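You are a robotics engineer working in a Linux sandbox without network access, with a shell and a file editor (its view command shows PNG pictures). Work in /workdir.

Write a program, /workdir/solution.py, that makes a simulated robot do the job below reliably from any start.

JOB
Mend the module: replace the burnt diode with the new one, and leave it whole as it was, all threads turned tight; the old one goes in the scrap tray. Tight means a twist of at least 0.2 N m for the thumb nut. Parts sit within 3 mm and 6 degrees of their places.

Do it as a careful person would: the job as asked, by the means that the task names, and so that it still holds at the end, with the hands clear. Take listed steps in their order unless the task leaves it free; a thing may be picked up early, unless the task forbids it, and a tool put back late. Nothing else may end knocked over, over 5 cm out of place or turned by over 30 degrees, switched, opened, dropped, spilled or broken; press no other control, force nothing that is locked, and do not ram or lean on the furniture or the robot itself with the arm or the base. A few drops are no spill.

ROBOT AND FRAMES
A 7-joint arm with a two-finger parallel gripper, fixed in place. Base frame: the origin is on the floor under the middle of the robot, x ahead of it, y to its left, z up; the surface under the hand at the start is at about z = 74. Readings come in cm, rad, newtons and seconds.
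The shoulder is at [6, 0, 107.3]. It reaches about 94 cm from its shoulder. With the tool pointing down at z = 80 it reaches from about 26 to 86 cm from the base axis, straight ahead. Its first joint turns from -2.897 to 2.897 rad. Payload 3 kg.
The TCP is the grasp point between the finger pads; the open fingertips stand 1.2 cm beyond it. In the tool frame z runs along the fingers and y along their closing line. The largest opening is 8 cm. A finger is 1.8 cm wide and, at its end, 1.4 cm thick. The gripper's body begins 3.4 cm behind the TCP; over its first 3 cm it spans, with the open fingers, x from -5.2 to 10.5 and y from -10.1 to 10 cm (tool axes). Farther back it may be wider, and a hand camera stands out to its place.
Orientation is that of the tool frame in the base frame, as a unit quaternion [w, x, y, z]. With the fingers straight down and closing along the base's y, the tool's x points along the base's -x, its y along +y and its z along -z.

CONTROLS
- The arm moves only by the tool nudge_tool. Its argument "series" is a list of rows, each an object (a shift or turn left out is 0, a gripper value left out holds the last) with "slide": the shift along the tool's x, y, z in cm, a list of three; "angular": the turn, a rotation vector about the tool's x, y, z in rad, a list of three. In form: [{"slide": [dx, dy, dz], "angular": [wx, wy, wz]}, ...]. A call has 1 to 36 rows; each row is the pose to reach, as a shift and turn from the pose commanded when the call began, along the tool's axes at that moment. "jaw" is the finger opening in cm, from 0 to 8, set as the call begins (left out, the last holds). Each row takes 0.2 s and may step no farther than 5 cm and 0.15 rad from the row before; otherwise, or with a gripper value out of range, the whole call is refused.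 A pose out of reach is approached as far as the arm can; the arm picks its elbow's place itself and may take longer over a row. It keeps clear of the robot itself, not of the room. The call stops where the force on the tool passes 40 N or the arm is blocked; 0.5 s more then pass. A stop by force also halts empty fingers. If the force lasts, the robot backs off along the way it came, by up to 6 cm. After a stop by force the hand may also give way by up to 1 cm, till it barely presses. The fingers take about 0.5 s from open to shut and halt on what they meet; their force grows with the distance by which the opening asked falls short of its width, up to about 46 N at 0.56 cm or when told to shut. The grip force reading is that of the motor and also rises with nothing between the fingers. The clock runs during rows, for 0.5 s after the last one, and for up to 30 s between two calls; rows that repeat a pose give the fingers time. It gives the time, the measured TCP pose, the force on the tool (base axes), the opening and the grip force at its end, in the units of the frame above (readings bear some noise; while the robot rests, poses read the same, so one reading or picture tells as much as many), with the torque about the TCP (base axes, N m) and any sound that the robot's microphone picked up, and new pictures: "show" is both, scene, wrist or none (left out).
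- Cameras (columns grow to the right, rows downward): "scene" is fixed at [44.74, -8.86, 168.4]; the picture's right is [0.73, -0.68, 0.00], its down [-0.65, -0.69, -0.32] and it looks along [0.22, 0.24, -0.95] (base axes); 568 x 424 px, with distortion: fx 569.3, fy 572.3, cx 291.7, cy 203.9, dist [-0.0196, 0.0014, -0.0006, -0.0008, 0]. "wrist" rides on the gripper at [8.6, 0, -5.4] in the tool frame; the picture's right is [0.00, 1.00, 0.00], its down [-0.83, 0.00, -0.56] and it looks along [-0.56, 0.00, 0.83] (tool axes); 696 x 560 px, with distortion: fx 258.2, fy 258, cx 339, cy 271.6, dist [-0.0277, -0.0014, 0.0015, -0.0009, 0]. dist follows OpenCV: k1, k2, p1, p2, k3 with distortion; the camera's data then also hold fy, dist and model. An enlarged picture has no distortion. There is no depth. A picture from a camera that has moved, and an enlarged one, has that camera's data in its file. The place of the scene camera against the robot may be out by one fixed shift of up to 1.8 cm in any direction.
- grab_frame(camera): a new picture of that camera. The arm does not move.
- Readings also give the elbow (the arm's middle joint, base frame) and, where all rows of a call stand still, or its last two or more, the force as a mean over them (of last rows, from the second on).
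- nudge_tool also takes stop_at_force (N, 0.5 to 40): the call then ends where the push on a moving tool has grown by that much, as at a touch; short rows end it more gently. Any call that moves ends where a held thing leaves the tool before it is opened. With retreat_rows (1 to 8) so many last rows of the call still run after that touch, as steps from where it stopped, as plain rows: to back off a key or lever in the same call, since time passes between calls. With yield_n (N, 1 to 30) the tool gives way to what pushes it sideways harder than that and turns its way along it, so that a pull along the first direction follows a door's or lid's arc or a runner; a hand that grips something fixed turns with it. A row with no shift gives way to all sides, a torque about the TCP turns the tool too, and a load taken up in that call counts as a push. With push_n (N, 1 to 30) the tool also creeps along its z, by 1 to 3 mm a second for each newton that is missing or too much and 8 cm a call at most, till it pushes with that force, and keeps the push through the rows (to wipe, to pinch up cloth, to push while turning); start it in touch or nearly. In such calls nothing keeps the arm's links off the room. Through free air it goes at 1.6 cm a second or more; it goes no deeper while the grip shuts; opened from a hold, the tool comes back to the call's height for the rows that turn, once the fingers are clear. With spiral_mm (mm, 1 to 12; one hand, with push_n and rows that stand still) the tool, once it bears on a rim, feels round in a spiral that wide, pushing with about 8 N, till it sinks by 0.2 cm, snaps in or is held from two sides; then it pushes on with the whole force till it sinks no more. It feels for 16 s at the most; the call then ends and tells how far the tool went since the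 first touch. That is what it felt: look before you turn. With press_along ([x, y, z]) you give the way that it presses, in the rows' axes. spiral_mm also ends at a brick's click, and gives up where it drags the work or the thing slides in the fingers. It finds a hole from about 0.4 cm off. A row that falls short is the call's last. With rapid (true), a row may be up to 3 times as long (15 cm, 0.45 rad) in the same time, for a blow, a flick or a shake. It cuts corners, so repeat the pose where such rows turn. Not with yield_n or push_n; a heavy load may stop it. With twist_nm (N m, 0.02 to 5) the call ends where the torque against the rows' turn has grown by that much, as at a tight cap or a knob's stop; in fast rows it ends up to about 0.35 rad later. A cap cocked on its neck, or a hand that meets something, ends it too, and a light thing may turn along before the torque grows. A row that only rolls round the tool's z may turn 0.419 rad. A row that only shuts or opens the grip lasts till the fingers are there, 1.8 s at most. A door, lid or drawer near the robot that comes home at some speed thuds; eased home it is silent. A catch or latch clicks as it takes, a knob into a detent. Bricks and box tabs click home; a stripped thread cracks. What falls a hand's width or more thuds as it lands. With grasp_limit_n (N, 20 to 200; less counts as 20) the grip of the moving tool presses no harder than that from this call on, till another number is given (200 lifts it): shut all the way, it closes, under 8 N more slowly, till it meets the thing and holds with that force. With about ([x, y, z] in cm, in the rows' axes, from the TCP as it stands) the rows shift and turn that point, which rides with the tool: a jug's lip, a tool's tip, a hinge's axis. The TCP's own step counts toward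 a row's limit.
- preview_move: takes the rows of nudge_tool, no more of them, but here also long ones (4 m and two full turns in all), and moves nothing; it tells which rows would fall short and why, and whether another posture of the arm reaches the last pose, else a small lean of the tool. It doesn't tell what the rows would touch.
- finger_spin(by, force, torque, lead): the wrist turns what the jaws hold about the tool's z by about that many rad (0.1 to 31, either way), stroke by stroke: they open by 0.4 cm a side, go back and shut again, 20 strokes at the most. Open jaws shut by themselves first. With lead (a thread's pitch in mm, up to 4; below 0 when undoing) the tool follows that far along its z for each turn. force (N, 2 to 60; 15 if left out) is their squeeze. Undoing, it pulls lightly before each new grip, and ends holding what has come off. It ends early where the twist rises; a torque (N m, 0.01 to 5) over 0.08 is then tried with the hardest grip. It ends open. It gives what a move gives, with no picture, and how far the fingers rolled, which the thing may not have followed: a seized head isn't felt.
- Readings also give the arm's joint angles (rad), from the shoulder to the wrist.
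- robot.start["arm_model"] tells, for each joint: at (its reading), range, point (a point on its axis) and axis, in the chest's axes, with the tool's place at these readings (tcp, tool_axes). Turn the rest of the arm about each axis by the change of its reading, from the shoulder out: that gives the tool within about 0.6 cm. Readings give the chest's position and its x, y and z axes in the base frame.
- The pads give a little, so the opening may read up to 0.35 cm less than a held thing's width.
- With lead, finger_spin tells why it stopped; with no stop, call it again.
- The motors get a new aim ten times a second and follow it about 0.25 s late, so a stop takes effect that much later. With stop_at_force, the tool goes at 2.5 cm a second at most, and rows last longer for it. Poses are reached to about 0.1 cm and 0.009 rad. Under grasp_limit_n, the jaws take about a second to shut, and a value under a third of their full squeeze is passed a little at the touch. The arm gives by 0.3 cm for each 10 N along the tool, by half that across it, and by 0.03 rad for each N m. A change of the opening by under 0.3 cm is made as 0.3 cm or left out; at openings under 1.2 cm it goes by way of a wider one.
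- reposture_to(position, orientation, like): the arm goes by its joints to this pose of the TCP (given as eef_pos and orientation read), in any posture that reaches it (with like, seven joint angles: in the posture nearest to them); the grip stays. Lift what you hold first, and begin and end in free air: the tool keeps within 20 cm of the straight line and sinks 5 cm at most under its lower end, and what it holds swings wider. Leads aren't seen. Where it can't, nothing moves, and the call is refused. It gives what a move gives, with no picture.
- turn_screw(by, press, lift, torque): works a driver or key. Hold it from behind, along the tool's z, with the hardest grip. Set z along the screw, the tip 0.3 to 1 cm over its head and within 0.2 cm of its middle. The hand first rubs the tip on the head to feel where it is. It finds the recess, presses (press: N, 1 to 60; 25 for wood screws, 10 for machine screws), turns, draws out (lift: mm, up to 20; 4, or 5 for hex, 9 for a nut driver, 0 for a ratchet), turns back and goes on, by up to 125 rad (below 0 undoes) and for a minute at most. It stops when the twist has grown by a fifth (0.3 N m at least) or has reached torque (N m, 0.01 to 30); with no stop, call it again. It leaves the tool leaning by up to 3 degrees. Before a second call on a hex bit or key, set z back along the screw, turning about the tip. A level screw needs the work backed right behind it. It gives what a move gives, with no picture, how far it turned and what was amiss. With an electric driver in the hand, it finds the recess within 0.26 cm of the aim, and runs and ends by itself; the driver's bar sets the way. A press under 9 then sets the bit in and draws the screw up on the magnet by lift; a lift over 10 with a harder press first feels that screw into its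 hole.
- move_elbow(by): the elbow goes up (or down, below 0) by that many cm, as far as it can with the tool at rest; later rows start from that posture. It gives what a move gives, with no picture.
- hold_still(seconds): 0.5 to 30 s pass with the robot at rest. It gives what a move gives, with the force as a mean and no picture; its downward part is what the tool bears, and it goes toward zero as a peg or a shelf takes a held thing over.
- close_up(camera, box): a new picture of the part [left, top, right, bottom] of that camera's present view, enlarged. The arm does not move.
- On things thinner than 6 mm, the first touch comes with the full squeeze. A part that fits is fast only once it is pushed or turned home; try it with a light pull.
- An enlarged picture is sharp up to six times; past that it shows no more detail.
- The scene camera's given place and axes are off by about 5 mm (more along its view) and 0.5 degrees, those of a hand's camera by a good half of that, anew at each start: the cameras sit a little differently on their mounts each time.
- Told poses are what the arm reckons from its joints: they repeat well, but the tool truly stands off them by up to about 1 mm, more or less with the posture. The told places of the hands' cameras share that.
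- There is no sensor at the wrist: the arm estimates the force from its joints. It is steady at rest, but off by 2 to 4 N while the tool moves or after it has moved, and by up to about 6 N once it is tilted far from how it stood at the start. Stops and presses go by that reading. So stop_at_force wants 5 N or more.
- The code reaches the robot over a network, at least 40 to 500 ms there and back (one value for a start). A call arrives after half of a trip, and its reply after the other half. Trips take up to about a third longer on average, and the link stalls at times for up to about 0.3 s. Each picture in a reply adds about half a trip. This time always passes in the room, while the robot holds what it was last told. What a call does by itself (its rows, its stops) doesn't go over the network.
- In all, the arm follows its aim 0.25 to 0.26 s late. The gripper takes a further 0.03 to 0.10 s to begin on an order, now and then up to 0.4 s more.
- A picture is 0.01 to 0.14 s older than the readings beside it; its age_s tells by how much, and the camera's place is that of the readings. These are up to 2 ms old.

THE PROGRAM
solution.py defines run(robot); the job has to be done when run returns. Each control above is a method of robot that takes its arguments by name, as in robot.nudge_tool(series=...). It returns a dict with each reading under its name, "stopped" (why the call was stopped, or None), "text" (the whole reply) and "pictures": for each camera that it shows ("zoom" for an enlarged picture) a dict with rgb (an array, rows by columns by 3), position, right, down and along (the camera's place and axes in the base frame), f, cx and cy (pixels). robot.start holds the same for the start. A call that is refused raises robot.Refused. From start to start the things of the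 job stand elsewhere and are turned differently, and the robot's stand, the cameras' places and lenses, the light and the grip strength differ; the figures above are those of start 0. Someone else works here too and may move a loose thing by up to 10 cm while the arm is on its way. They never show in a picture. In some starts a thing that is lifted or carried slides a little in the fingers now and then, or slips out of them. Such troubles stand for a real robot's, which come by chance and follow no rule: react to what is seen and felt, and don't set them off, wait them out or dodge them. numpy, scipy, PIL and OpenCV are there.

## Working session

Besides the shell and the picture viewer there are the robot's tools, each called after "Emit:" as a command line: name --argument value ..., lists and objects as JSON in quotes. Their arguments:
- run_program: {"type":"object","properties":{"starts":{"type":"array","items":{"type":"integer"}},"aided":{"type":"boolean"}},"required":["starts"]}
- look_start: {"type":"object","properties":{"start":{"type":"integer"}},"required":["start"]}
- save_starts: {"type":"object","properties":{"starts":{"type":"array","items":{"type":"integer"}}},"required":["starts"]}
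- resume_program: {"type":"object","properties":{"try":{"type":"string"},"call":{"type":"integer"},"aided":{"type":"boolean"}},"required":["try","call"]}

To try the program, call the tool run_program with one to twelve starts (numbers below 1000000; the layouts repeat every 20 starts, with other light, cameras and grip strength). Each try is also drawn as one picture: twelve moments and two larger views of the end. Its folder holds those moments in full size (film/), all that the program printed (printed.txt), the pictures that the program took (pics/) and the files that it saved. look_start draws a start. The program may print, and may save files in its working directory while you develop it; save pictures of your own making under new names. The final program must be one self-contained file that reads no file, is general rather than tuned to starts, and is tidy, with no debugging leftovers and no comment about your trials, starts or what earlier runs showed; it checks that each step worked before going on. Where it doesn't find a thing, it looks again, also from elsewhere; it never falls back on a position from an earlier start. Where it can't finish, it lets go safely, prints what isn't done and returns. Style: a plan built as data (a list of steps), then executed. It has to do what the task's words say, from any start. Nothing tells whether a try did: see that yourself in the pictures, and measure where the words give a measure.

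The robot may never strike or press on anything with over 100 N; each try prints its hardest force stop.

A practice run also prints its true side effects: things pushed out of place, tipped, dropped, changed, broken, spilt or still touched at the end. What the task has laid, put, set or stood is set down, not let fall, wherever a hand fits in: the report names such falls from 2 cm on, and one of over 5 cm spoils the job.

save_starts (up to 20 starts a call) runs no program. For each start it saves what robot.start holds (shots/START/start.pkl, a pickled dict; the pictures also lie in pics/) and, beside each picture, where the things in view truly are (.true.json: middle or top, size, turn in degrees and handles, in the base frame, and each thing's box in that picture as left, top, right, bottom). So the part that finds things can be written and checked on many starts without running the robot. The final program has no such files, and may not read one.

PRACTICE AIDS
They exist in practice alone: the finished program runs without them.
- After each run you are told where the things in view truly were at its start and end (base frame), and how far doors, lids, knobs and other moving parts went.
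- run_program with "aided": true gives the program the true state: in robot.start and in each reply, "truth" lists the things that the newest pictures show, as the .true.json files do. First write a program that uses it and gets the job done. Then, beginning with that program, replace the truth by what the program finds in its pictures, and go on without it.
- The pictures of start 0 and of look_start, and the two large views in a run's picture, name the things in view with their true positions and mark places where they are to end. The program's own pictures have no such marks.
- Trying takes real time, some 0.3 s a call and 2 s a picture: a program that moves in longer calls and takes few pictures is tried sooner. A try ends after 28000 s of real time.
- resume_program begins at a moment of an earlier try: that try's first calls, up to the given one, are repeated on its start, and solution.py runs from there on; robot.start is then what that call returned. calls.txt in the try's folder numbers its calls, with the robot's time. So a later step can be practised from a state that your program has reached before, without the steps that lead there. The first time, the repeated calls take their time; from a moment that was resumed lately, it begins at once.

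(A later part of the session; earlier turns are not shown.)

```bash
cd /workdir; cat src/f_eyes.py
```

```text
# ---------------------------------------------------------------------------------------------
# Looking for things
# ---------------------------------------------------------------------------------------------

ENOUGH_EDGES = 0.5
ENOUGH_COLOUR = 0.5
ENOUGH_LIKENESS = 0.25
ENOUGH_PROOF = 1.0                              # edges and likeness together


class Eyes:
    """Takes the camera to where it can see, and keeps the bench up to date with what it sees."""

    def __init__(self, robot, bench):
        self.robot, self.bench, self.arm, self.module = robot, bench, bench.arm, bench.module
        self.lens = View(robot.start["pictures"]["wrist"])
        self.on_tool = inverse(self.arm.frame) @ self.lens.told
        self.mounting = np.eye(4)
        self.white = {camera: guess_white(picture["rgb"]) for camera, picture in robot.start["pictures"].items()}

    def _view(self, picture, but=None):
        hiders = [(self.arm.frame, box) for box in (PALM, *finger_boxes(self.arm.opening))]
        if self.bench.held not in (None, but):
            hiders.append((self.bench.held.frame, grown(self.bench.held.kind.bounds, 0.2)))
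        return View(picture, self.white["wrist"], self.mounting, hiders)

    def scene(self):
        return View(self.robot.grab_frame(camera="scene")["pictures"]["scene"], self.white["scene"])

    def wide(self):
        return self._view(self.robot.grab_frame(camera="wrist")["pictures"]["wrist"])

    def close(self, points, but=None):
        """An enlarged wrist picture that takes in some points."""
        pixels = self.lens.pixels(placed(inverse(self.arm.frame @ self.on_tool @ self.mounting), points))
        low, high = (np.clip(pick(pixels, 0), 0, self.lens.size) for pick in (np.min, np.max))
        size = self.lens.size * np.clip(((high - low) / self.lens.size).max(), 1 / 6, 0.9)
        corner = np.clip((low + high - size) / 2, 0, self.lens.size - size)
        box = [int(value) for value in (*corner, *corner + size)]
        return self._view(self.robot.close_up(camera="wrist", box=box)["pictures"]["zoom"], but)

    def close_to(self, thing, margin):
        return self.close(placed(thing.frame, corners(grown(thing.kind.bounds, margin))), thing)

    def hiders(self, *but):
        return [(thing.frame, box) for thing in self.bench.standing(*but) for box in thing.kind.shape.boxes]

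    # ----- the module and its surroundings

    def _module_in(self, view):
        seeds = blobs(view, MODULE, TABLE + 3) + blobs(view, NUT, TABLE + 6)
        seeds = [seed for index, seed in enumerate(seeds) if length(seed - SHOULDER) < 105
                 and all(length((seed - other)[:2]) > 4 for other in seeds[:index])]
        found = [search_colours([view], MODULE.shape, (*seed[:2], TABLE, 0), (7, 7, 0, np.pi / 2)) for seed in seeds]
        return max(found, key=lambda pair: pair[1], default=(None, 0.0))

    def _set_module(self, frame):
        """Of the module's two like poses, take the one nearer its last, or else facing away from the robot."""
        ahead = frame[:3, 3] - SHOULDER if self.module.local is None else self.module.frame[:3, 1]
        self.module.put(frame if frame[:3, 1] @ ahead > 0 else frame @ spin(np.pi))

    def find_module(self):
        """Look from here, then from high over the place that the scene camera is aimed at."""
        overhead = View(self.robot.start["pictures"]["scene"])
        vantage = 0.8 * overhead.on_level(overhead.centre, TABLE) * (1, 1, 0) + (TABLE + 32) * UP
        for roll in (None, 0.8, -0.8, -2.3, 2.3):
            if roll is not None:
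                self.bench.travel(upright_tool(vantage, roll))
            frame, score = max(map(self._module_in, (self.scene(), self.wide())), key=lambda pair: pair[1])
            if score < ENOUGH_COLOUR:
                continue
            self._set_module(frame)
            self.bench.travel(self.over_box(22, -np.pi / 2))
            view = self.wide()
            frame, score = search_colours([view], MODULE.shape, (*frame[:3, 3], yaw_of(frame)), (4, 4, 0, 0.15))
            if score > ENOUGH_COLOUR * (0.7 if self.bench.held else 1):
                self._set_module(frame)
                self._measure_white(view)
                return
        raise Trouble("the module is not to be seen")

    def _measure_white(self, view):
        pixels = view.project(placed(self.module.frame, MODULE.shape.patches[0][1]))
        column, row = np.rint(pixels[view.colour_at("pale", pixels) > 0]).astype(int).T
        self.white["wrist"] = np.percentile(view.picture["rgb"][row, column], 70, axis=0)

    def over_box(self, height, turn=0.0):
        """Above the box, facing along it or turned from that."""
        point = placed(self.module.frame, (0, 0, height))
        tools = np.array([tool_at([*point, yaw_of(self.module.frame) + side, 0, 0]) for side in (0, np.pi)])
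        return turn_about(point, turn * UP) @ tools[np.abs(posture(tools)[2]).argmin()]

    def look_round(self):
        """Pictures from above the box in all directions: wide ones, and enlarged ones of the box."""
        wide, close = [], []
        for roll in np.linspace(2.3, -2.3, 4):
            self.bench.travel(upright_tool(placed(self.module.frame, (0, 0, 20)), roll))
            wide.append(self.wide())
            close.append(self.close(placed(self.module.frame, corners(grown(BOX_SPACE, 1.0)))))
        return wide, close

    def survey(self):
        """Find the module, learn from it how the wrist camera sits, and map what stands round it."""
        self.find_module()
        wide, close = self.look_round()
        lid = self.bench["lid"]
        seats = np.array([shift(z=LID_SEAT) @ spin(turn) for turn in (0, np.pi)])
        lid.mount(self.module, seats[colour_score(close, LID.shape, self.module.frame @ seats).argmax()])
        for name, stud in zip(("first nut", "second nut"), STUDS):
            self.bench[name].mount(self.module, shift(stud, 0, NUT_SEAT))
        self.bench.travel(self.over_box(12))
        close.append(self.close(placed(self.module.frame, corners(BOX_SPACE))))
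        shape, guess = self.bench.assembly(), self.module.frame
        numbers, share = fit_edges(
            [(view, shape, lambda n, told=view.told: inverse(nudged(told, n[:6])) @ nudged(guess, n[6:]))
             for view in close], (0.45, 0.45, 0.45, 0.009, 0.009, 0.009, 0.6, 0.6, 0, 0, 0, 0.025))
        if share < ENOUGH_EDGES:
            raise Trouble("the box does not look as a closed box should")
        self.mounting = nudged(np.eye(4), numbers)
        self.module.put(nudged(guess, numbers[6:]))
        self.map_table([View(view.picture, self.white["wrist"], self.mounting, view.hiders) for view in wide])

    def map_table(self, views):
        """Note the bare table and the large things in wide pictures, and where the new diode seems to be."""
        self.bench.overviews = views
        behind = (*placed(self.module.frame, (0, 24, 0)), yaw_of(self.module.frame))
        frame, score = search_colours(views, LEAFLET.shape, behind, (18, 18, 0, 0.5), trials=5000)
        if score > ENOUGH_COLOUR / 2:
            self.bench["leaflet"].put(frame)
        for name in ("scrap tray", "holder"):
            self.spot_large(self.bench[name], views)
        diode = self.bench["new diode"]
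        if diode.local is None:
            spots = flat(self.spots(diode, view) for view in views)
            votes = [sum(length(spot - other) < 1.5 for other in spots) + self._alone(spot, views) for spot in spots]
            if spots:
                diode.local = shift(*spots[np.argmax(votes)][:2], TABLE)

    def _alone(self, spot, views):
        """2 where there is table all round a spot, less where there is not."""
        around = spot * (1, 1, 0) + np.array([point for point, *_ in ring(2.5, TABLE, 16)])
        return 2 * np.max([view.colour_at("table", view.project(around)) for view in views], 0).mean()

    def spot_large(self, thing, views):
        """Find the tray or the holder in wide pictures by its colour. Tells whether it was found."""
        found = [search_colours([view], thing.kind.shape, (*spot[:2], TABLE, 0), (3, 3, 0, np.pi / 2))
                 for view in views for spot in self.spots(thing, view)]
        frame, score = max(found, key=lambda pair: pair[1], default=(None, 0.0))
        if score > ENOUGH_COLOUR:
            thing.put(frame)
        return score > ENOUGH_COLOUR

    def spots(self, thing, view):
        """Points in reach where a picture has a thing's colour and no other thing accounts for it."""
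        others = self.bench.standing(thing)
        relief, spots = Relief(others), []
        for foot in blobs(view, thing.kind, TABLE):
            ray = np.linspace(view.eye, foot, 1000)
            spot = ray[np.argmax(ray[:, 2] < relief.at(ray) + max(thing.kind.middle, 0.1))]
            if not any(length((spot - other.middle)[:2]) < 1.6 for other in others if other.kind.lines):
                spots.append(spot)
        spots = np.reshape(spots, (-1, 3))
        return list(spots[self.bench.open_ground(spots)])

    def inspect(self):
        """Look at the box from above and bring the module's pose up to date. Gives the picture."""
        for _ in range(4):
            before = self.module.frame
            self.bench.travel(self.over_box(12))
            view = self.close(placed(before, corners(BOX_SPACE)))
            frame, share = fit_pose([view], self.bench.assembly(), before, (0.7, 0.7, 0, 0, 0, 0.05))
            if share < ENOUGH_EDGES:
                self.find_module()
                continue
            self.module.put(frame)
            if gap(before, frame)[0] < 0.5:
                return view
        raise Trouble("the box does not look as it should")

    def inspect_twice(self):
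        """Pictures of the box from its end and from its side."""
        views = [self.inspect()]
        self.bench.travel(self.over_box(12, -np.pi / 2))
        return views + [self.close(placed(self.module.frame, corners(BOX_SPACE)))]

    def confirm_module(self):
        """With a part in the hand: see that the module still lies where it lay."""
        frame, share = fit_pose([self.wide()], self.bench.assembly(), self.module.frame, (1, 1, 0, 0, 0, 0.05))
        if share < ENOUGH_EDGES / 2 or gap(frame, self.module.frame)[0] > 0.5:
            self.find_module()
            raise Trouble("the module has moved")

    def read_diodes(self):
        """Tell the burnt diode from the sound ones, and which way their stripes point."""
        views = self.inspect_twice()
        seats = np.array([[shift(x, 0, DIODE_SEAT) @ spin(turn) for turn in (0, np.pi)] for x in SOCKETS])
        ways = colour_score(views, BURNT_DIODE.shape, self.module.frame @ seats.reshape(-1, 4, 4)).reshape(-1, 2)
        top = face(block(1.6, 1.1, 0, 2.7), 2, 1, 0.1)
        burns = np.array([np.mean([view.colour_at("burnt", view.project(placed(self.module.frame @ seat, top))) > 0
                                   for view in views]) for seat in seats[:, 0]])
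        order = np.argsort(-burns)
        if burns[order[0]] < 2 * burns[order[1]] + 0.05:
            raise Trouble("no diode stands out as burnt")
        for name, socket in zip(("burnt diode", "sound diode", "other sound diode"), order):
            self.bench[name].mount(self.module, seats[socket, ways[socket].argmax()])
        self.bench["new diode"].seat = seats[order[0], ways[order[1:]].sum(0).argmax()]

    def sits_right(self, part):
        """Tells whether a part is seen to sit on the module as it should."""
        views = self.inspect_twice()
        turns = (0.05, 0.05, 0.0 if part.kind is NUT else 0.05)
        frame, share = fit_pose(views, part.kind.shape, part.frame, (0.3, 0.3, 0.6, *turns), self.hiders(part))
        distance, angle = gap(frame, self.module.frame @ part.seat)
        return share > ENOUGH_EDGES and distance < 0.25 and angle < 0.09

    # ----- loose things

    def _fit_loose(self, views, thing, guess, reach, turn):
        """Fit a thing that lies about so. Gives its pose, the share of edges found and its colour score."""
        kind, upright = thing.kind, tilt_of(guess) < 0.6
        turn = 0.0 if kind is NUT and upright else turn
        spreads, pivot = [(reach, reach, 0, 0, 0, turn)], shift(*placed(guess, (0, 0, kind.middle)))
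        if kind.on_pins and upright:
            spreads, pivot = [*spreads, (reach, reach, 0, 0.3, 0, turn)], stood_up(guess)
        frame, share = fit_simplest(views, kind.shape, guess, spreads, self.hiders(thing), pivot)
        return frame, share, colour_score(views, kind.shape, frame[None])[0]

    def check(self, thing):
        """From where the hand is, bring a loose thing's pose up to date. Tells whether it was seen."""
        turn = 0.7 / max(length(thing.kind.bounds[1]), 4)
        frame, share, score = self._fit_loose([self.close_to(thing, 1.0)], thing, thing.frame, 0.7, turn)
        thing.known = share > ENOUGH_EDGES and score > 0.6 * ENOUGH_COLOUR
        if thing.known:
            thing.put(frame)
        return thing.known

    def check_in_hand(self, thing):
        """Bring up to date how a thing sits in the fingers. Tells whether that could be seen."""
        pivot = self.arm.frame @ shift(*placed(thing.local, (0, 0, thing.kind.middle)))
        spreads = np.outer((0.12, 0.4, 1), (0.6, 0.1, 0.6, 0.0, 0.2, 0.0 if thing.kind is NUT else 0.04))
        frame, share = fit_simplest([self.close_to(thing, 0.8)], thing.kind.shape, thing.frame, spreads, pivot=pivot)
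        if share > ENOUGH_EDGES:
            thing.put(frame, self.arm)
        return share > ENOUGH_EDGES

    def _search_areas(self, thing):
        """Where and how widely to look: where a thing was, where the scene camera shows its like, all round."""
        last = self.module.middle if thing.local is None else thing.middle
        if thing.local is not None:
            yield from ((last, reach) for reach in (4, 8, 13))
        spots = sorted(self.spots(thing, self.scene()), key=lambda spot: length(spot - last))
        yield from ((spot, 5) for spot in spots[:3])
        around = placed(self.module.frame, lattice((-33, -11, 11, 33), (-11, 11), [0.0]))
        yield from ((point, 13) for point in sorted(around, key=lambda point: length(point - last)))

    def _two_views(self, point, height, reach):
        """Enlarged pictures from two sides of what lies within some reach of a point."""
        views = []
        for turn in (-0.6, 0.9):
            station = self.bench.lookout(point, height, bearing(point) + turn)
            if station is not None:
                self.bench.travel(station)
                views.append(self.close(point + corners(block(2 * reach, 2 * reach, -1.5, 2.0))))
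        return views

    def find(self, thing):
        """Search the table for a loose thing."""
        thing.known = False
        size = length(thing.kind.bounds[1, :2])
        for point, reach in self._search_areas(thing):
            point = np.array([*point[:2], TABLE + 1])
            views = self._two_views(point, 7 + reach + size / 2, reach + size / 3)
            if not thing.kind.lines:
                if self.spot_large(thing, views):
                    return
                continue
            tried = []
            for frame, score in self._guesses(thing, views, point, reach + 3):
                spot = placed(frame, thing.kind.bounds.mean(0))
                if score > ENOUGH_LIKENESS and all(length(spot - other) > 2 for other in tried):
                    tried.append(spot)
                    if self._identify(thing, self._two_views(spot, 9, size + 1.3), frame):
                        return
        raise Trouble(f"the {thing.name} is not to be seen")

    def _guesses(self, thing, views, point, reach, starts=()):
        """The likeliest few poses of a thing within reach of a point, each with its score."""
        if not views:
            return []
        kind, others, random = thing.kind, self.bench.standing(thing), np.random.default_rng(0)
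        clues, relief = [Clues(view, others) for view in views], Relief(others)
        places = (*point, 0) + random.uniform(-1, 1, (int(600 * reach ** 2), 4)) * (reach, reach, 0, np.pi)
        places[:, 2] = relief.at(places) + 0.8
        hued = np.max([view.colour_at(kind.colour, view.project(places[:, :3])) for view in clues], 0) > 0
        places = places[(hued | (kind is LID)) & self.bench.open_ground(places[:, :3])][:int(1000 * kind.bounds[1, 0]) + 3000]
        if thing.seat is not None:
            starts = [*starts, *(shift(z=up) @ self.module.frame @ thing.seat for up in (0, 0.3, 0.6))]
        frames = [*starts, *flat(relief.lay(kind, rest, places) for rest in kind.rests if len(places))]
        if not frames:
            return []

        def score(frames, width, most):
            doubt = relief.oddness(kind, frames) + 0.006 * length(frames[:, :2, 3] - point[:2], axis=1)
            return likeness(clues, kind.shape, frames, width, most) - min(reach / 8, 1) * doubt

        frames = np.vstack(breed(kind, np.array(frames), score)[:, None] @ kind.lookalikes)
        frames = best_apart(kind, frames, score(frames, 0.1, np.inf), 4)
        return list(zip(frames, score(frames, 0.1, np.inf)))

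    def _identify(self, thing, views, guess):
        """Tells whether close pictures show a thing about as guessed; if so, notes just how it lies."""
        kind, fits = thing.kind, []
        relief, hiders = Relief(self.bench.standing(thing)), self.hiders(thing)
        for frame, score in self._guesses(thing, views, placed(guess, kind.bounds.mean(0)), 1.5, [guess]):
            pivot = shift(*placed(frame, kind.bounds.mean(0)))
            turn = 0.3 / length(kind.bounds[1, :2])
            frame = plain_nut(frame) if kind is NUT else frame
            free, share = fit_pose(views, kind.shape, frame, (0.2, 0.2, 0.2, 0.1, turn, turn), hiders, pivot)
            level = self.bench.settled(thing, [free])[0]
            if np.less(gap(level, free), (0.8, 0.35)).all():
                level, level_share = fit_pose(views, kind.shape, level, (0.2, 0.2, 0, 0, 0, turn), hiders, pivot)
                free, share = (level, level_share) if level_share > share - 0.06 else (free, share)
            fits.append((share + score, share, score, free))
        _, share, score, frame = max(fits, key=lambda fit: fit[0], default=(0, 0, 0, None))
        if share < ENOUGH_EDGES or share + score < ENOUGH_PROOF:
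            return False
        self.bench.note(thing, frame)
        return True
```

```bash
cd /workdir; cat src/e_bench.py
```

```text
# ---------------------------------------------------------------------------------------------
# What is where, and where the hand has room
# ---------------------------------------------------------------------------------------------

GRIP_DEPTH = 0.8
HOVER = 4.0
MOST_LEAN = 1.0
PIVOT_COST, REGRIP_COST = 1.5, 3.0
WORK_SPACE = block(88, 64, 0, 0, y=6)           # about the module; there may be walls past its ends


@dataclass(eq=False)
class Thing:
    name: str
    kind: Kind
    base: object = None                         # what it moves with: the module, the arm or nothing
    local: np.ndarray = None                    # its pose on that base, as last known
    known: bool = False
    seat: np.ndarray = None                     # the pose on the module at which it belongs

    @property
    def frame(self):
        return self.local if self.base is None else self.base.frame @ self.local

    @property
    def middle(self):
        return placed(self.frame, (0, 0, self.kind.middle))

    def put(self, frame, base=None):
        self.base, self.known = base, True
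        self.local = frame if base is None else inverse(base.frame) @ frame

    def mount(self, module, seat):
        self.base, self.local, self.seat, self.known = module, seat, seat, True


@dataclass
class Places:
    """Poses, in the frame of a base, at which a thing may be let go, and what speaks against each."""
    base: Thing
    local: np.ndarray
    costs: np.ndarray = 0.0
    most_lean: float = MOST_LEAN
    best_roll: float = 0.0

    @property
    def frames(self):
        return self.base.frame @ self.local


@dataclass
class Grip:
    tool: np.ndarray                            # where the fingers shut
    hold: np.ndarray                            # the tool's pose in the thing's frame once they have
    width: float
    opening: float
    cost: float = 0.0

    @property
    def approach(self):
        return shift(*HOVER * upward(self.tool)) @ self.tool


class Relief:
    """The height of the table and of what stands on it, each thing grown sideways by a margin."""
    CELL, CELLS = 0.25, 960

    def __init__(self, things, margin=0.0):
        self.heights = np.full((self.CELLS, self.CELLS), TABLE, np.float32)
        solids = [(placed(thing.frame, corners(box))[:, 2].max(), placed(thing.frame, corners(grown(box, margin))))
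                  for thing in things for box in thing.kind.solids or [thing.kind.bounds]]
        for top, points in sorted(solids, key=lambda solid: solid[0]):
            cv2.fillConvexPoly(self.heights, cv2.convexHull(self._cells(points)), top)

    def _cells(self, points):
        return np.clip(points[..., :2] / self.CELL + (self.CELLS + 1) / 2, 0, self.CELLS - 1).astype(np.int32)

    def at(self, points):
        cells = self._cells(points)
        return self.heights[cells[..., 1], cells[..., 0]]

    def room(self, frames, points):
        """For each pose, how far the points that ride on it could sink before one touches."""
        rooms = [np.zeros(0)]
        for some in np.split(frames, range(200, len(frames), 200)):
            world = carried(some, points)
            rooms.append((world[..., 2] - self.at(world)).min(1))
        return np.concatenate(rooms)

    def lay(self, kind, rest, places):
        """About how a thing would lie on one of its sides at each of many places (x, y, z, yaw)."""
        lying = kind.resting(rest)
        low, high = np.sort(placed(lying, kind.bounds), 0)
        foot = lattice(*[np.linspace(low[k], high[k], int((high[k] - low[k]) / 0.9) + 2) for k in (0, 1)], [0.0])
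        heights = self.at(carried(level_poses(places), foot))
        heights -= np.float32(kind.hollow * (np.abs(foot[:, :2]) < high[:2] - 0.1).all(1))
        slopes = lattice(*[(0, 0.1, -0.1, 0.25, -0.25, 0.45, -0.45, 0.7, -0.7)] * 2)
        levels = np.array([(heights - np.float32(foot[:, :2] @ slope)).max(1) for slope in slopes])
        lowest = (levels + 0.2 * length(slopes, axis=1, keepdims=True)).argmin(0)
        tilts = poses(np.pad(np.arctan(slopes[lowest, ::-1] * (1, -1)), ((0, 0), (3, 1))))
        return level_poses(np.column_stack([places[:, :2], levels[lowest, range(len(places))], places[:, 3]])) @ tilts @ lying

    def oddness(self, kind, frames):
        """How unlikely it is that a thing lies in each of many poses: tilted, or sunk into the ground."""
        points = carried(frames, corners(kind.bounds))
        ground = self.at(points)
        tilt = np.arccos(np.clip(np.abs(frames[:, 2, :3]).max(1), 0, 1))
        sunk = (np.minimum(ground, TABLE + BACK_SHEET[1, 2]) - points[..., 2]).max(1)
        return 0.08 * tilt * (1 + (np.ptp(ground, axis=1) < 0.1)) + 0.2 * np.maximum(sunk - 0.1, 0)


def holds_of(kind, leans, lines=None):
    """Tool poses, in a thing's frame, at which the fingers shut on it."""
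    return np.array([pose(line.height * UP, (line.roll, 0, 0)) @ tool_at([0, 0, 0, line.angle + side, 0, 0])
                     @ pose(turn=(0, lean, 0)) @ shift(z=-GRIP_DEPTH)
                     for line in lines or kind.lines for side in (-np.pi / 2, np.pi / 2)
                     for lean in leans if abs(lean) <= line.leans])


def may_pivot(kind, holds):
    """Whether a thing so held can stand on its pins between the fingers while they turn upright."""
    return kind.on_pins & (np.abs(holds[..., 1, 1]) > 0.9) & (lean_of(holds) > 0.12) & (lean_of(holds) < MOST_LEAN)


class Bench:
    def __init__(self, arm):
        kinds = {"module": MODULE, "lid": LID, "heat sink": SINK, "first nut": NUT, "second nut": NUT,
                 "new diode": DIODE, "burnt diode": BURNT_DIODE, "sound diode": DIODE, "other sound diode": DIODE,
                 "scrap tray": TRAY, "holder": HOLDER, "leaflet": LEAFLET}
        self.arm = arm
        self.things = {name: Thing(name, kind) for name, kind in kinds.items()}
        self.module = self["module"]
        self.overviews = []
        self.shuffle = np.random.default_rng(0).permutation(3000)

    def __getitem__(self, name):
        return self.things[name]

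    @property
    def held(self):
        return next((thing for thing in self.things.values() if thing.base is self.arm), None)

    def standing(self, *but):
        """The things whose places are known, except these and what is in the hand."""
        return [thing for thing in self.things.values()
                if thing.known and thing.base is not self.arm and thing not in but]

    def mounted(self):
        return [thing for thing in self.standing() if thing.base is self.module]

    def note(self, thing, frame):
        """Record where a loose thing was found. On the axis of its seat it counts as a part of the module."""
        last = frame if thing.local is None else thing.frame
        twins = thing.kind.twins if frame[2, 2] > 0.99 else [0.0]
        thing.put(min((frame @ spin(turn) for turn in twins), key=lambda twin: gap(twin, last)[1]))
        if thing.seat is not None:
            off = inverse(self.module.frame @ thing.seat) @ thing.frame
            turned = tilt_of(off) if thing.kind is NUT else length(turn_of(off))
            if length(off[:2, 3]) < 0.25 and off[2, 3] < 0.9 and turned < 0.12:
                thing.put(self.module.frame @ thing.seat @ shift(z=max(off[2, 3], 0)), self.module)

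    def assembly(self, *but):
        """The shape of the module with the parts that are on it."""
        parts = [(part.kind.shape, part.local) for part in self.mounted() if part not in but]
        return joined([(MODULE.shape, np.eye(4)), *parts])

    def covers(self, points):
        """Which points lie over the part of the table on which the work goes on."""
        local = placed(inverse(self.module.frame), points)
        return ((local > WORK_SPACE[0]) & (local < WORK_SPACE[1]))[..., :2].all(-1)

    def open_ground(self, points):
        """Which points lie where a loose thing is worth looking for: about in reach, and not on the leaflet."""
        leaflet = Relief(thing for thing in self.standing() if thing.kind is LEAFLET)
        return self.covers(points) & (length(points[:, :2] - SHOULDER[:2], axis=1) < 98) & (leaflet.at(points) == TABLE)

    def room(self, tools, opening, margin):
        """How far the hand, with what it holds, could sink from each pose."""
        points = hand_points(opening)
        if self.held:
            points = np.vstack([points, placed(self.held.local, surface(self.held.kind.bounds, 1.0))])
        return Relief(self.standing(), margin).room(np.array(tools), points)

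    def travel(self, target, opening=8.0):
        """Go to a pose, round the robot and over whatever stands on the way. An empty hand is opened so far."""
        jaw, clearance, pace = ({}, 2.8, 2.0) if self.held else ({"jaw": opening}, 1.0, 3.0)
        start, end = self.arm.line_to(target)
        stances = np.linspace(start, end, 60)
        bearings = np.linspace(bearing(start), bearing(end), len(stances))
        radii = length(stances[:, :2] - SHOULDER[:2], axis=1)
        radii = np.maximum(radii, min(radii[0], radii[-1], 42))
        stances[:, :2] = SHOULDER[:2] + np.transpose(radii * [np.cos(bearings), np.sin(bearings)])
        room = self.room([tool_at(stance) for stance in stances], max([self.arm.opening, *jaw.values()]), margin=1.3)
        way = np.linspace(0, length((end - start)[:2]) + 10 * length((end - start)[3:]), len(stances))
        needed = stances[:, 2] + np.maximum(min(clearance, 1.0 + way[-1]) - room, 0)
        stances[:, 2] = (needed - 0.6 * np.abs(way[:, None] - way)).max(1)
        legs = [np.array([start, stances[0]]), stances, np.array([stances[-1], end])]
        rows = flat(eased(leg, pace) for leg in legs if length(leg[-1] - leg[0]) > 0.01)
        if not self.arm.follow(rows + [target], **jaw) and np.greater(gap(self.arm.frame, target), (0.5, 0.05)).any():
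            raise Trouble("the arm was held up on its way")
        self.arm.trim()

    def lookout(self, point, height, heading):
        """A pose from which the wrist camera has a point in view, facing as near a heading as it can."""
        choices = lattice(spaced(-np.pi, np.pi, 0.2), np.arange(0, 1.3 * height, 2), (0, 4, 8))
        tools = np.array([tool_at([*point + (height + higher) * UP, heading + turn, 0, 0]) @ shift(x=back)
                          for turn, back, higher in choices])
        costs = np.abs(choices) @ (1.0, 0.08, 0.1)
        fine = reachable(tools, spare=1.0) & (np.abs(posture(tools)[2]) < 2.2) & self.covers(tools[:, :3, 3])
        fine[fine] = self.room(tools[fine].reshape(-1, 4, 4), 8, margin=1.5) > 1.5
        return tools[np.argmin(np.where(fine, costs, np.inf))] if fine.any() else None

    # ----- choosing grips and places

    def effort(self, thing, tools, openings, most_lean=MOST_LEAN, best_roll=0.0):
        """How awkward each of some tool poses at a thing is; infinite where the hand can't be."""
        lean, (stretch, bend, roll) = lean_of(tools), posture(tools)
        effort = (3 * lean + 0.1 * (roll - best_roll) ** 2 + 4 * np.maximum(np.abs(roll) - ROLL_PLAY, 0)
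                  + 1.5 * np.maximum(stretch - 70, 0) + 5 * np.maximum(0.1 - bend, 0))
        fine = (lean < most_lean) & (np.abs(tools[..., 2, 1]) < 0.45)
        fine[fine] = reachable(tools[fine]) & reachable(shift(z=HOVER) @ tools[fine])
        ends = np.abs(carried(inverse(self.module.frame) @ tools[fine], HAND_CORNERS)[..., 0]).max(1)
        effort[fine] += 3 * np.maximum(ends - WORK_SPACE[1, 0] + 2, 0)
        near, wide = (Relief(self.standing(thing), margin) for margin in (0.25, 1.0))
        for opening in np.unique(openings):
            some, points = fine & (openings == opening), hand_points(opening)
            fine[some] = near.room(tools[some], points) > 0.08
            effort[some & fine] += 0.5 * (wide.room(tools[some & fine], points) < 0)
        return np.where(fine, effort, np.inf)

    def _costs(self, thing, places, holds):
        """What it costs to let a thing go at each of some places from each of some holds."""
        tools = places.frames[:, None] @ holds
        effort = self.effort(thing, tools, thing.kind.opening(holds), places.most_lean, places.best_roll)
        return effort + np.reshape(places.costs, (-1, 1))

    def _onward(self, thing, places, holds):
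        """What it costs to bring a thing from each of some holds to the best place without leaving it."""
        costs = self._costs(thing, places, holds).min(0)
        for upright in holds_of(thing.kind, [0.0], thing.kind.lines[:1]):
            pivots = np.isinf(costs) & may_pivot(thing.kind, holds) & (holds[:, 1, 1] * upright[1, 1] > 0)
            if pivots.any():
                footings = self.footings(thing, upright)
                costs[pivots] = PIVOT_COST + self._costs(thing, footings, holds[pivots]).min(0, initial=np.inf)
        return costs

    def choose(self, thing, places):
        """The best of some places for the thing as it is held, or None."""
        costs = self._costs(thing, places, inverse(thing.local)[None])[:, 0]
        return places.frames[costs.argmin()] if np.isfinite(costs).any() else None

    def _grips(self, thing, frame, line):
        """The grips along one closing line that bring a thing to this pose as the fingers shut."""
        twist = 0.0 if thing.kind is NUT else gap(frame, thing.frame)[1]
        tools = frame @ holds_of(thing.kind, np.radians(np.arange(-180, 180, 5)), [line])
        tools = tools[(lean_of(tools) < MOST_LEAN) & (twist < 0.45)]
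        opening = min(line.width + FINGER_PLAY + 4.4 * twist, 8)
        lifts = np.clip(0.3 - Relief(self.standing(thing), 0.25).room(tools, hand_points(opening)), 0, line.slack)
        tools[:, :3, 3] += lifts[:, None] * upward(tools)
        costs = self.effort(thing, tools, opening) + 3 * lifts + 0.3 / line.slack + 6 * np.maximum(twist, np.abs(tools[:, 2, 1]))
        return [Grip(tool, inverse(frame) @ tool, line.width, opening, cost)
                for tool, cost in zip(tools, costs) if np.isfinite(cost)]

    def _rough_grips(self, thing, line, count=20000):
        """Grips off a thing's middle and askew, with little play: for one that is hard to get at."""
        kind, random = thing.kind, np.random.default_rng(0)
        holds = holds_of(kind, np.radians(np.arange(-180, 180, 5)), [line])
        holds = holds[np.argsort(lean_of(thing.frame @ holds))[(random.geometric(0.1, count) - 1) % len(holds)]]
        aside = 0.6 + 0.35 * kind.bounds[1, 0]
        offsets = poses(random.uniform((-aside, 0, -2 * line.slack, 0, 0, 0), (aside, 0, 0, 0, 0, 0), (count, 6)))
        twists = random.uniform(-1, 1, (count, 6)) * (0, 0, 0, 0.4, 0, 0.45)
        tools = thing.frame @ holds @ shift(z=GRIP_DEPTH) @ poses(twists) @ shift(z=-GRIP_DEPTH) @ offsets
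        spans = 2 * np.abs(carried(inverse(tools) @ thing.frame, kind.shape.points[::3])[..., 1]).max(1)
        openings = np.minimum(0.3 * np.ceil((spans + random.uniform(0.3, FINGER_PLAY, count)) / 0.3), 8)
        costs = (self.effort(thing, tools, openings) + 4 * length(twists, axis=1) + 1 / np.maximum(openings - spans, 0.01)
                 + np.abs(offsets[:, 0, 3]) / aside - offsets[:, 2, 3])
        inside, grips = lattice(*[spaced(*ends, 0.3) for ends in kind.body.T]), []
        for k in np.argsort(costs)[:300]:
            between = placed(inverse(holds[k] @ offsets[k]), inside)
            area = 0.3 ** 3 / line.width * ((np.abs(between[:, 0]) < 0.9) & (between[:, 2] < 1.2)).sum()
            if costs[k] < 20 and area > 0.5:
                grips.append(Grip(tools[k], holds[k] @ offsets[k], line.width, openings[k], costs[k] + 2 / area))
        return grips

    def plan_grip(self, thing, places=None):
        """The best grip on a thing where it lies, with an eye to where it is to go."""
        lines, turns = thing.kind.lines, NUT.twins[:6] if thing.kind is NUT else [0.0]
        grips = flat(self._grips(thing, thing.frame @ spin(turn), line) for turn in turns for line in lines)
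        if thing.kind.on_pins and thing.base is None and tilt_of(thing.frame) < 0.8:
            grips += flat(self._grips(thing, stood_up(thing.frame) @ pose(turn=(tilt, 0, 0)), lines[0])
                          for tilt in np.linspace(-0.4, 0.4, 9))
        grips = grips or flat(self._rough_grips(thing, line) for line in lines)
        if not grips:
            raise Trouble(f"the fingers can't get at the {thing.name}")
        costs, holds = np.array([grip.cost for grip in grips]), np.array([grip.hold for grip in grips])
        if places is not None:
            onward = self._onward(thing, places, holds)
            if np.isinf(onward).all():
                onward = self._costs(thing, self.stopovers(thing, places), holds).min(0)
            costs += np.minimum(onward, 100)
        return grips[costs.argmin()]

    def free_spots(self, thing, turn, scattered=False):
        """Level poses on the module's frame, so turned, where the table or the back sheet is bare, and their costs.

        Either a few near the thing, or more of them from all over.
        """
        spots = lattice(*[np.arange(*WORK_SPACE[:, k], 1.5) for k in (0, 1)], [0.0])
        footprint = placed(spin(turn), face(grown(thing.kind.bounds, 2.4), 2, 0, 1.0) * (1, 1, 0))
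        around = placed(self.module.frame, spots[:, None] + footprint)
        levels = Relief(self.standing(thing), 0.4).at(around) - TABLE
        bare = np.max([view.colour_at("table", view.project(around)) for view in self.overviews], 0) > 0
        free = (np.abs(levels - BACK_SHEET[1, 2]) < 0.01).all(1) | ((levels == 0) & bare).all(1)
        for other in self.standing(thing):
            if other.base is None and other.kind is DIODE:
                free &= length((around - other.middle)[..., :2], axis=2).min(1) > 9
        free &= length((around.mean(1) - SHOULDER)[:, :2], axis=1) < 76
        places = np.column_stack([spots[:, :2], levels[:, 0], np.full(len(spots), turn)])[free]
        near = placed(inverse(self.module.frame), thing.middle) / 3 + (0, -2, 0)
        costs = 0.05 * length((places[:, :3] - near)[:, :2], axis=1)
        chosen = self.shuffle[self.shuffle < len(places)][:16] if scattered else np.argsort(costs)[:21:3]
        return level_poses(places[chosen]), costs[chosen]

    def parking(self, thing, scattered=False):
        """Places at which a part can wait, upright if that can be done."""
        kind, options = thing.kind, []
        small = length(kind.bounds[1, :2]) < 3
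        lies = [(kind.resting(kind.rests[0]), 20.0 * kind.on_pins)]
        lies += [(shift(z=0.3) @ kind.resting(rest), 6.0 * (not kind.on_pins)) for rest in kind.rests[1:]]
        lies += [(shift(z=0.2) @ kind.resting(slant), 0.7) for slant in kind.slants]
        for way in (0.0,) if small else (0.0, np.pi / 2):
            for spot, far in zip(*self.free_spots(thing, way, scattered)):
                options += [(spot @ spin(turn) @ lie, far + cost)
                            for turn in np.arange(0, 6.2, np.pi / 6 if small else np.pi) for lie, cost in lies]
        if not options:
            raise Trouble(f"there is no free place for the {thing.name}")
        return Places(self.module, *map(np.array, zip(*options)))

    def settled(self, thing, frames):
        """The poses in which a thing comes to rest from these: on the face that lies under its middle."""
        kind, frames = thing.kind, np.array(frames)
        normals = np.concatenate([-frames[:, :3, :3], frames[:, :3, :3]], 2).transpose(0, 2, 1)
        faces = (normals[..., 2] / np.abs(kind.bounds - kind.middle * UP).ravel()).argmin(1)
        normals = normals[range(len(frames)), faces]
        turns = np.cross(normals, -UP) / np.sinc(np.arccos(np.clip(-normals[:, 2:], -1, 1)) / np.pi)
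        middles = carried(frames, kind.middle * UP[None])[:, 0]
        frames = poses(np.hstack([middles, turns])) @ poses(np.hstack([-middles, 0 * turns])) @ frames
        frames[:, 2, 3] += Relief(self.standing(thing)).at(middles) - carried(frames, corners(kind.bounds))[..., 2].min(1)
        return frames

    def stopovers(self, thing, places):
        """Places at which a part can be left to be gripped anew, costed with the whole way on to other places."""
        parking = self.parking(thing, scattered=True)
        holds = holds_of(thing.kind, np.radians(np.arange(-180, 180, 10)))
        leaving = self._costs(thing, parking, holds)
        taking = self.effort(thing, shift(z=0.5) @ self.settled(thing, parking.frames)[:, None] @ holds,
                             thing.kind.opening(holds))
        taking[thing.kind.on_pins & (parking.local[:, 2, 2] > 0.9)] = np.inf
        onward = self._onward(thing, places, holds)
        for _ in range(3):
            after = np.minimum((taking + onward).min(1), 50) + REGRIP_COST
            onward = np.minimum(onward, (leaving + after[:, None]).min(0))
        return Places(self.module, parking.local, parking.costs + after)

    def footings(self, diode, hold):
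        """Places at which a diode can stand while the fingers turn to another hold."""
        spots, costs = self.free_spots(diode, 0.0, scattered=True)
        turned = np.reshape([spot @ spin(turn) for spot in spots for turn in NUT.twins], (-1, 4, 4))
        places = Places(self.module, turned, np.repeat(costs, len(NUT.twins)))
        places.costs = self._costs(diode, places, hold[None])[:, 0]
        return places
```

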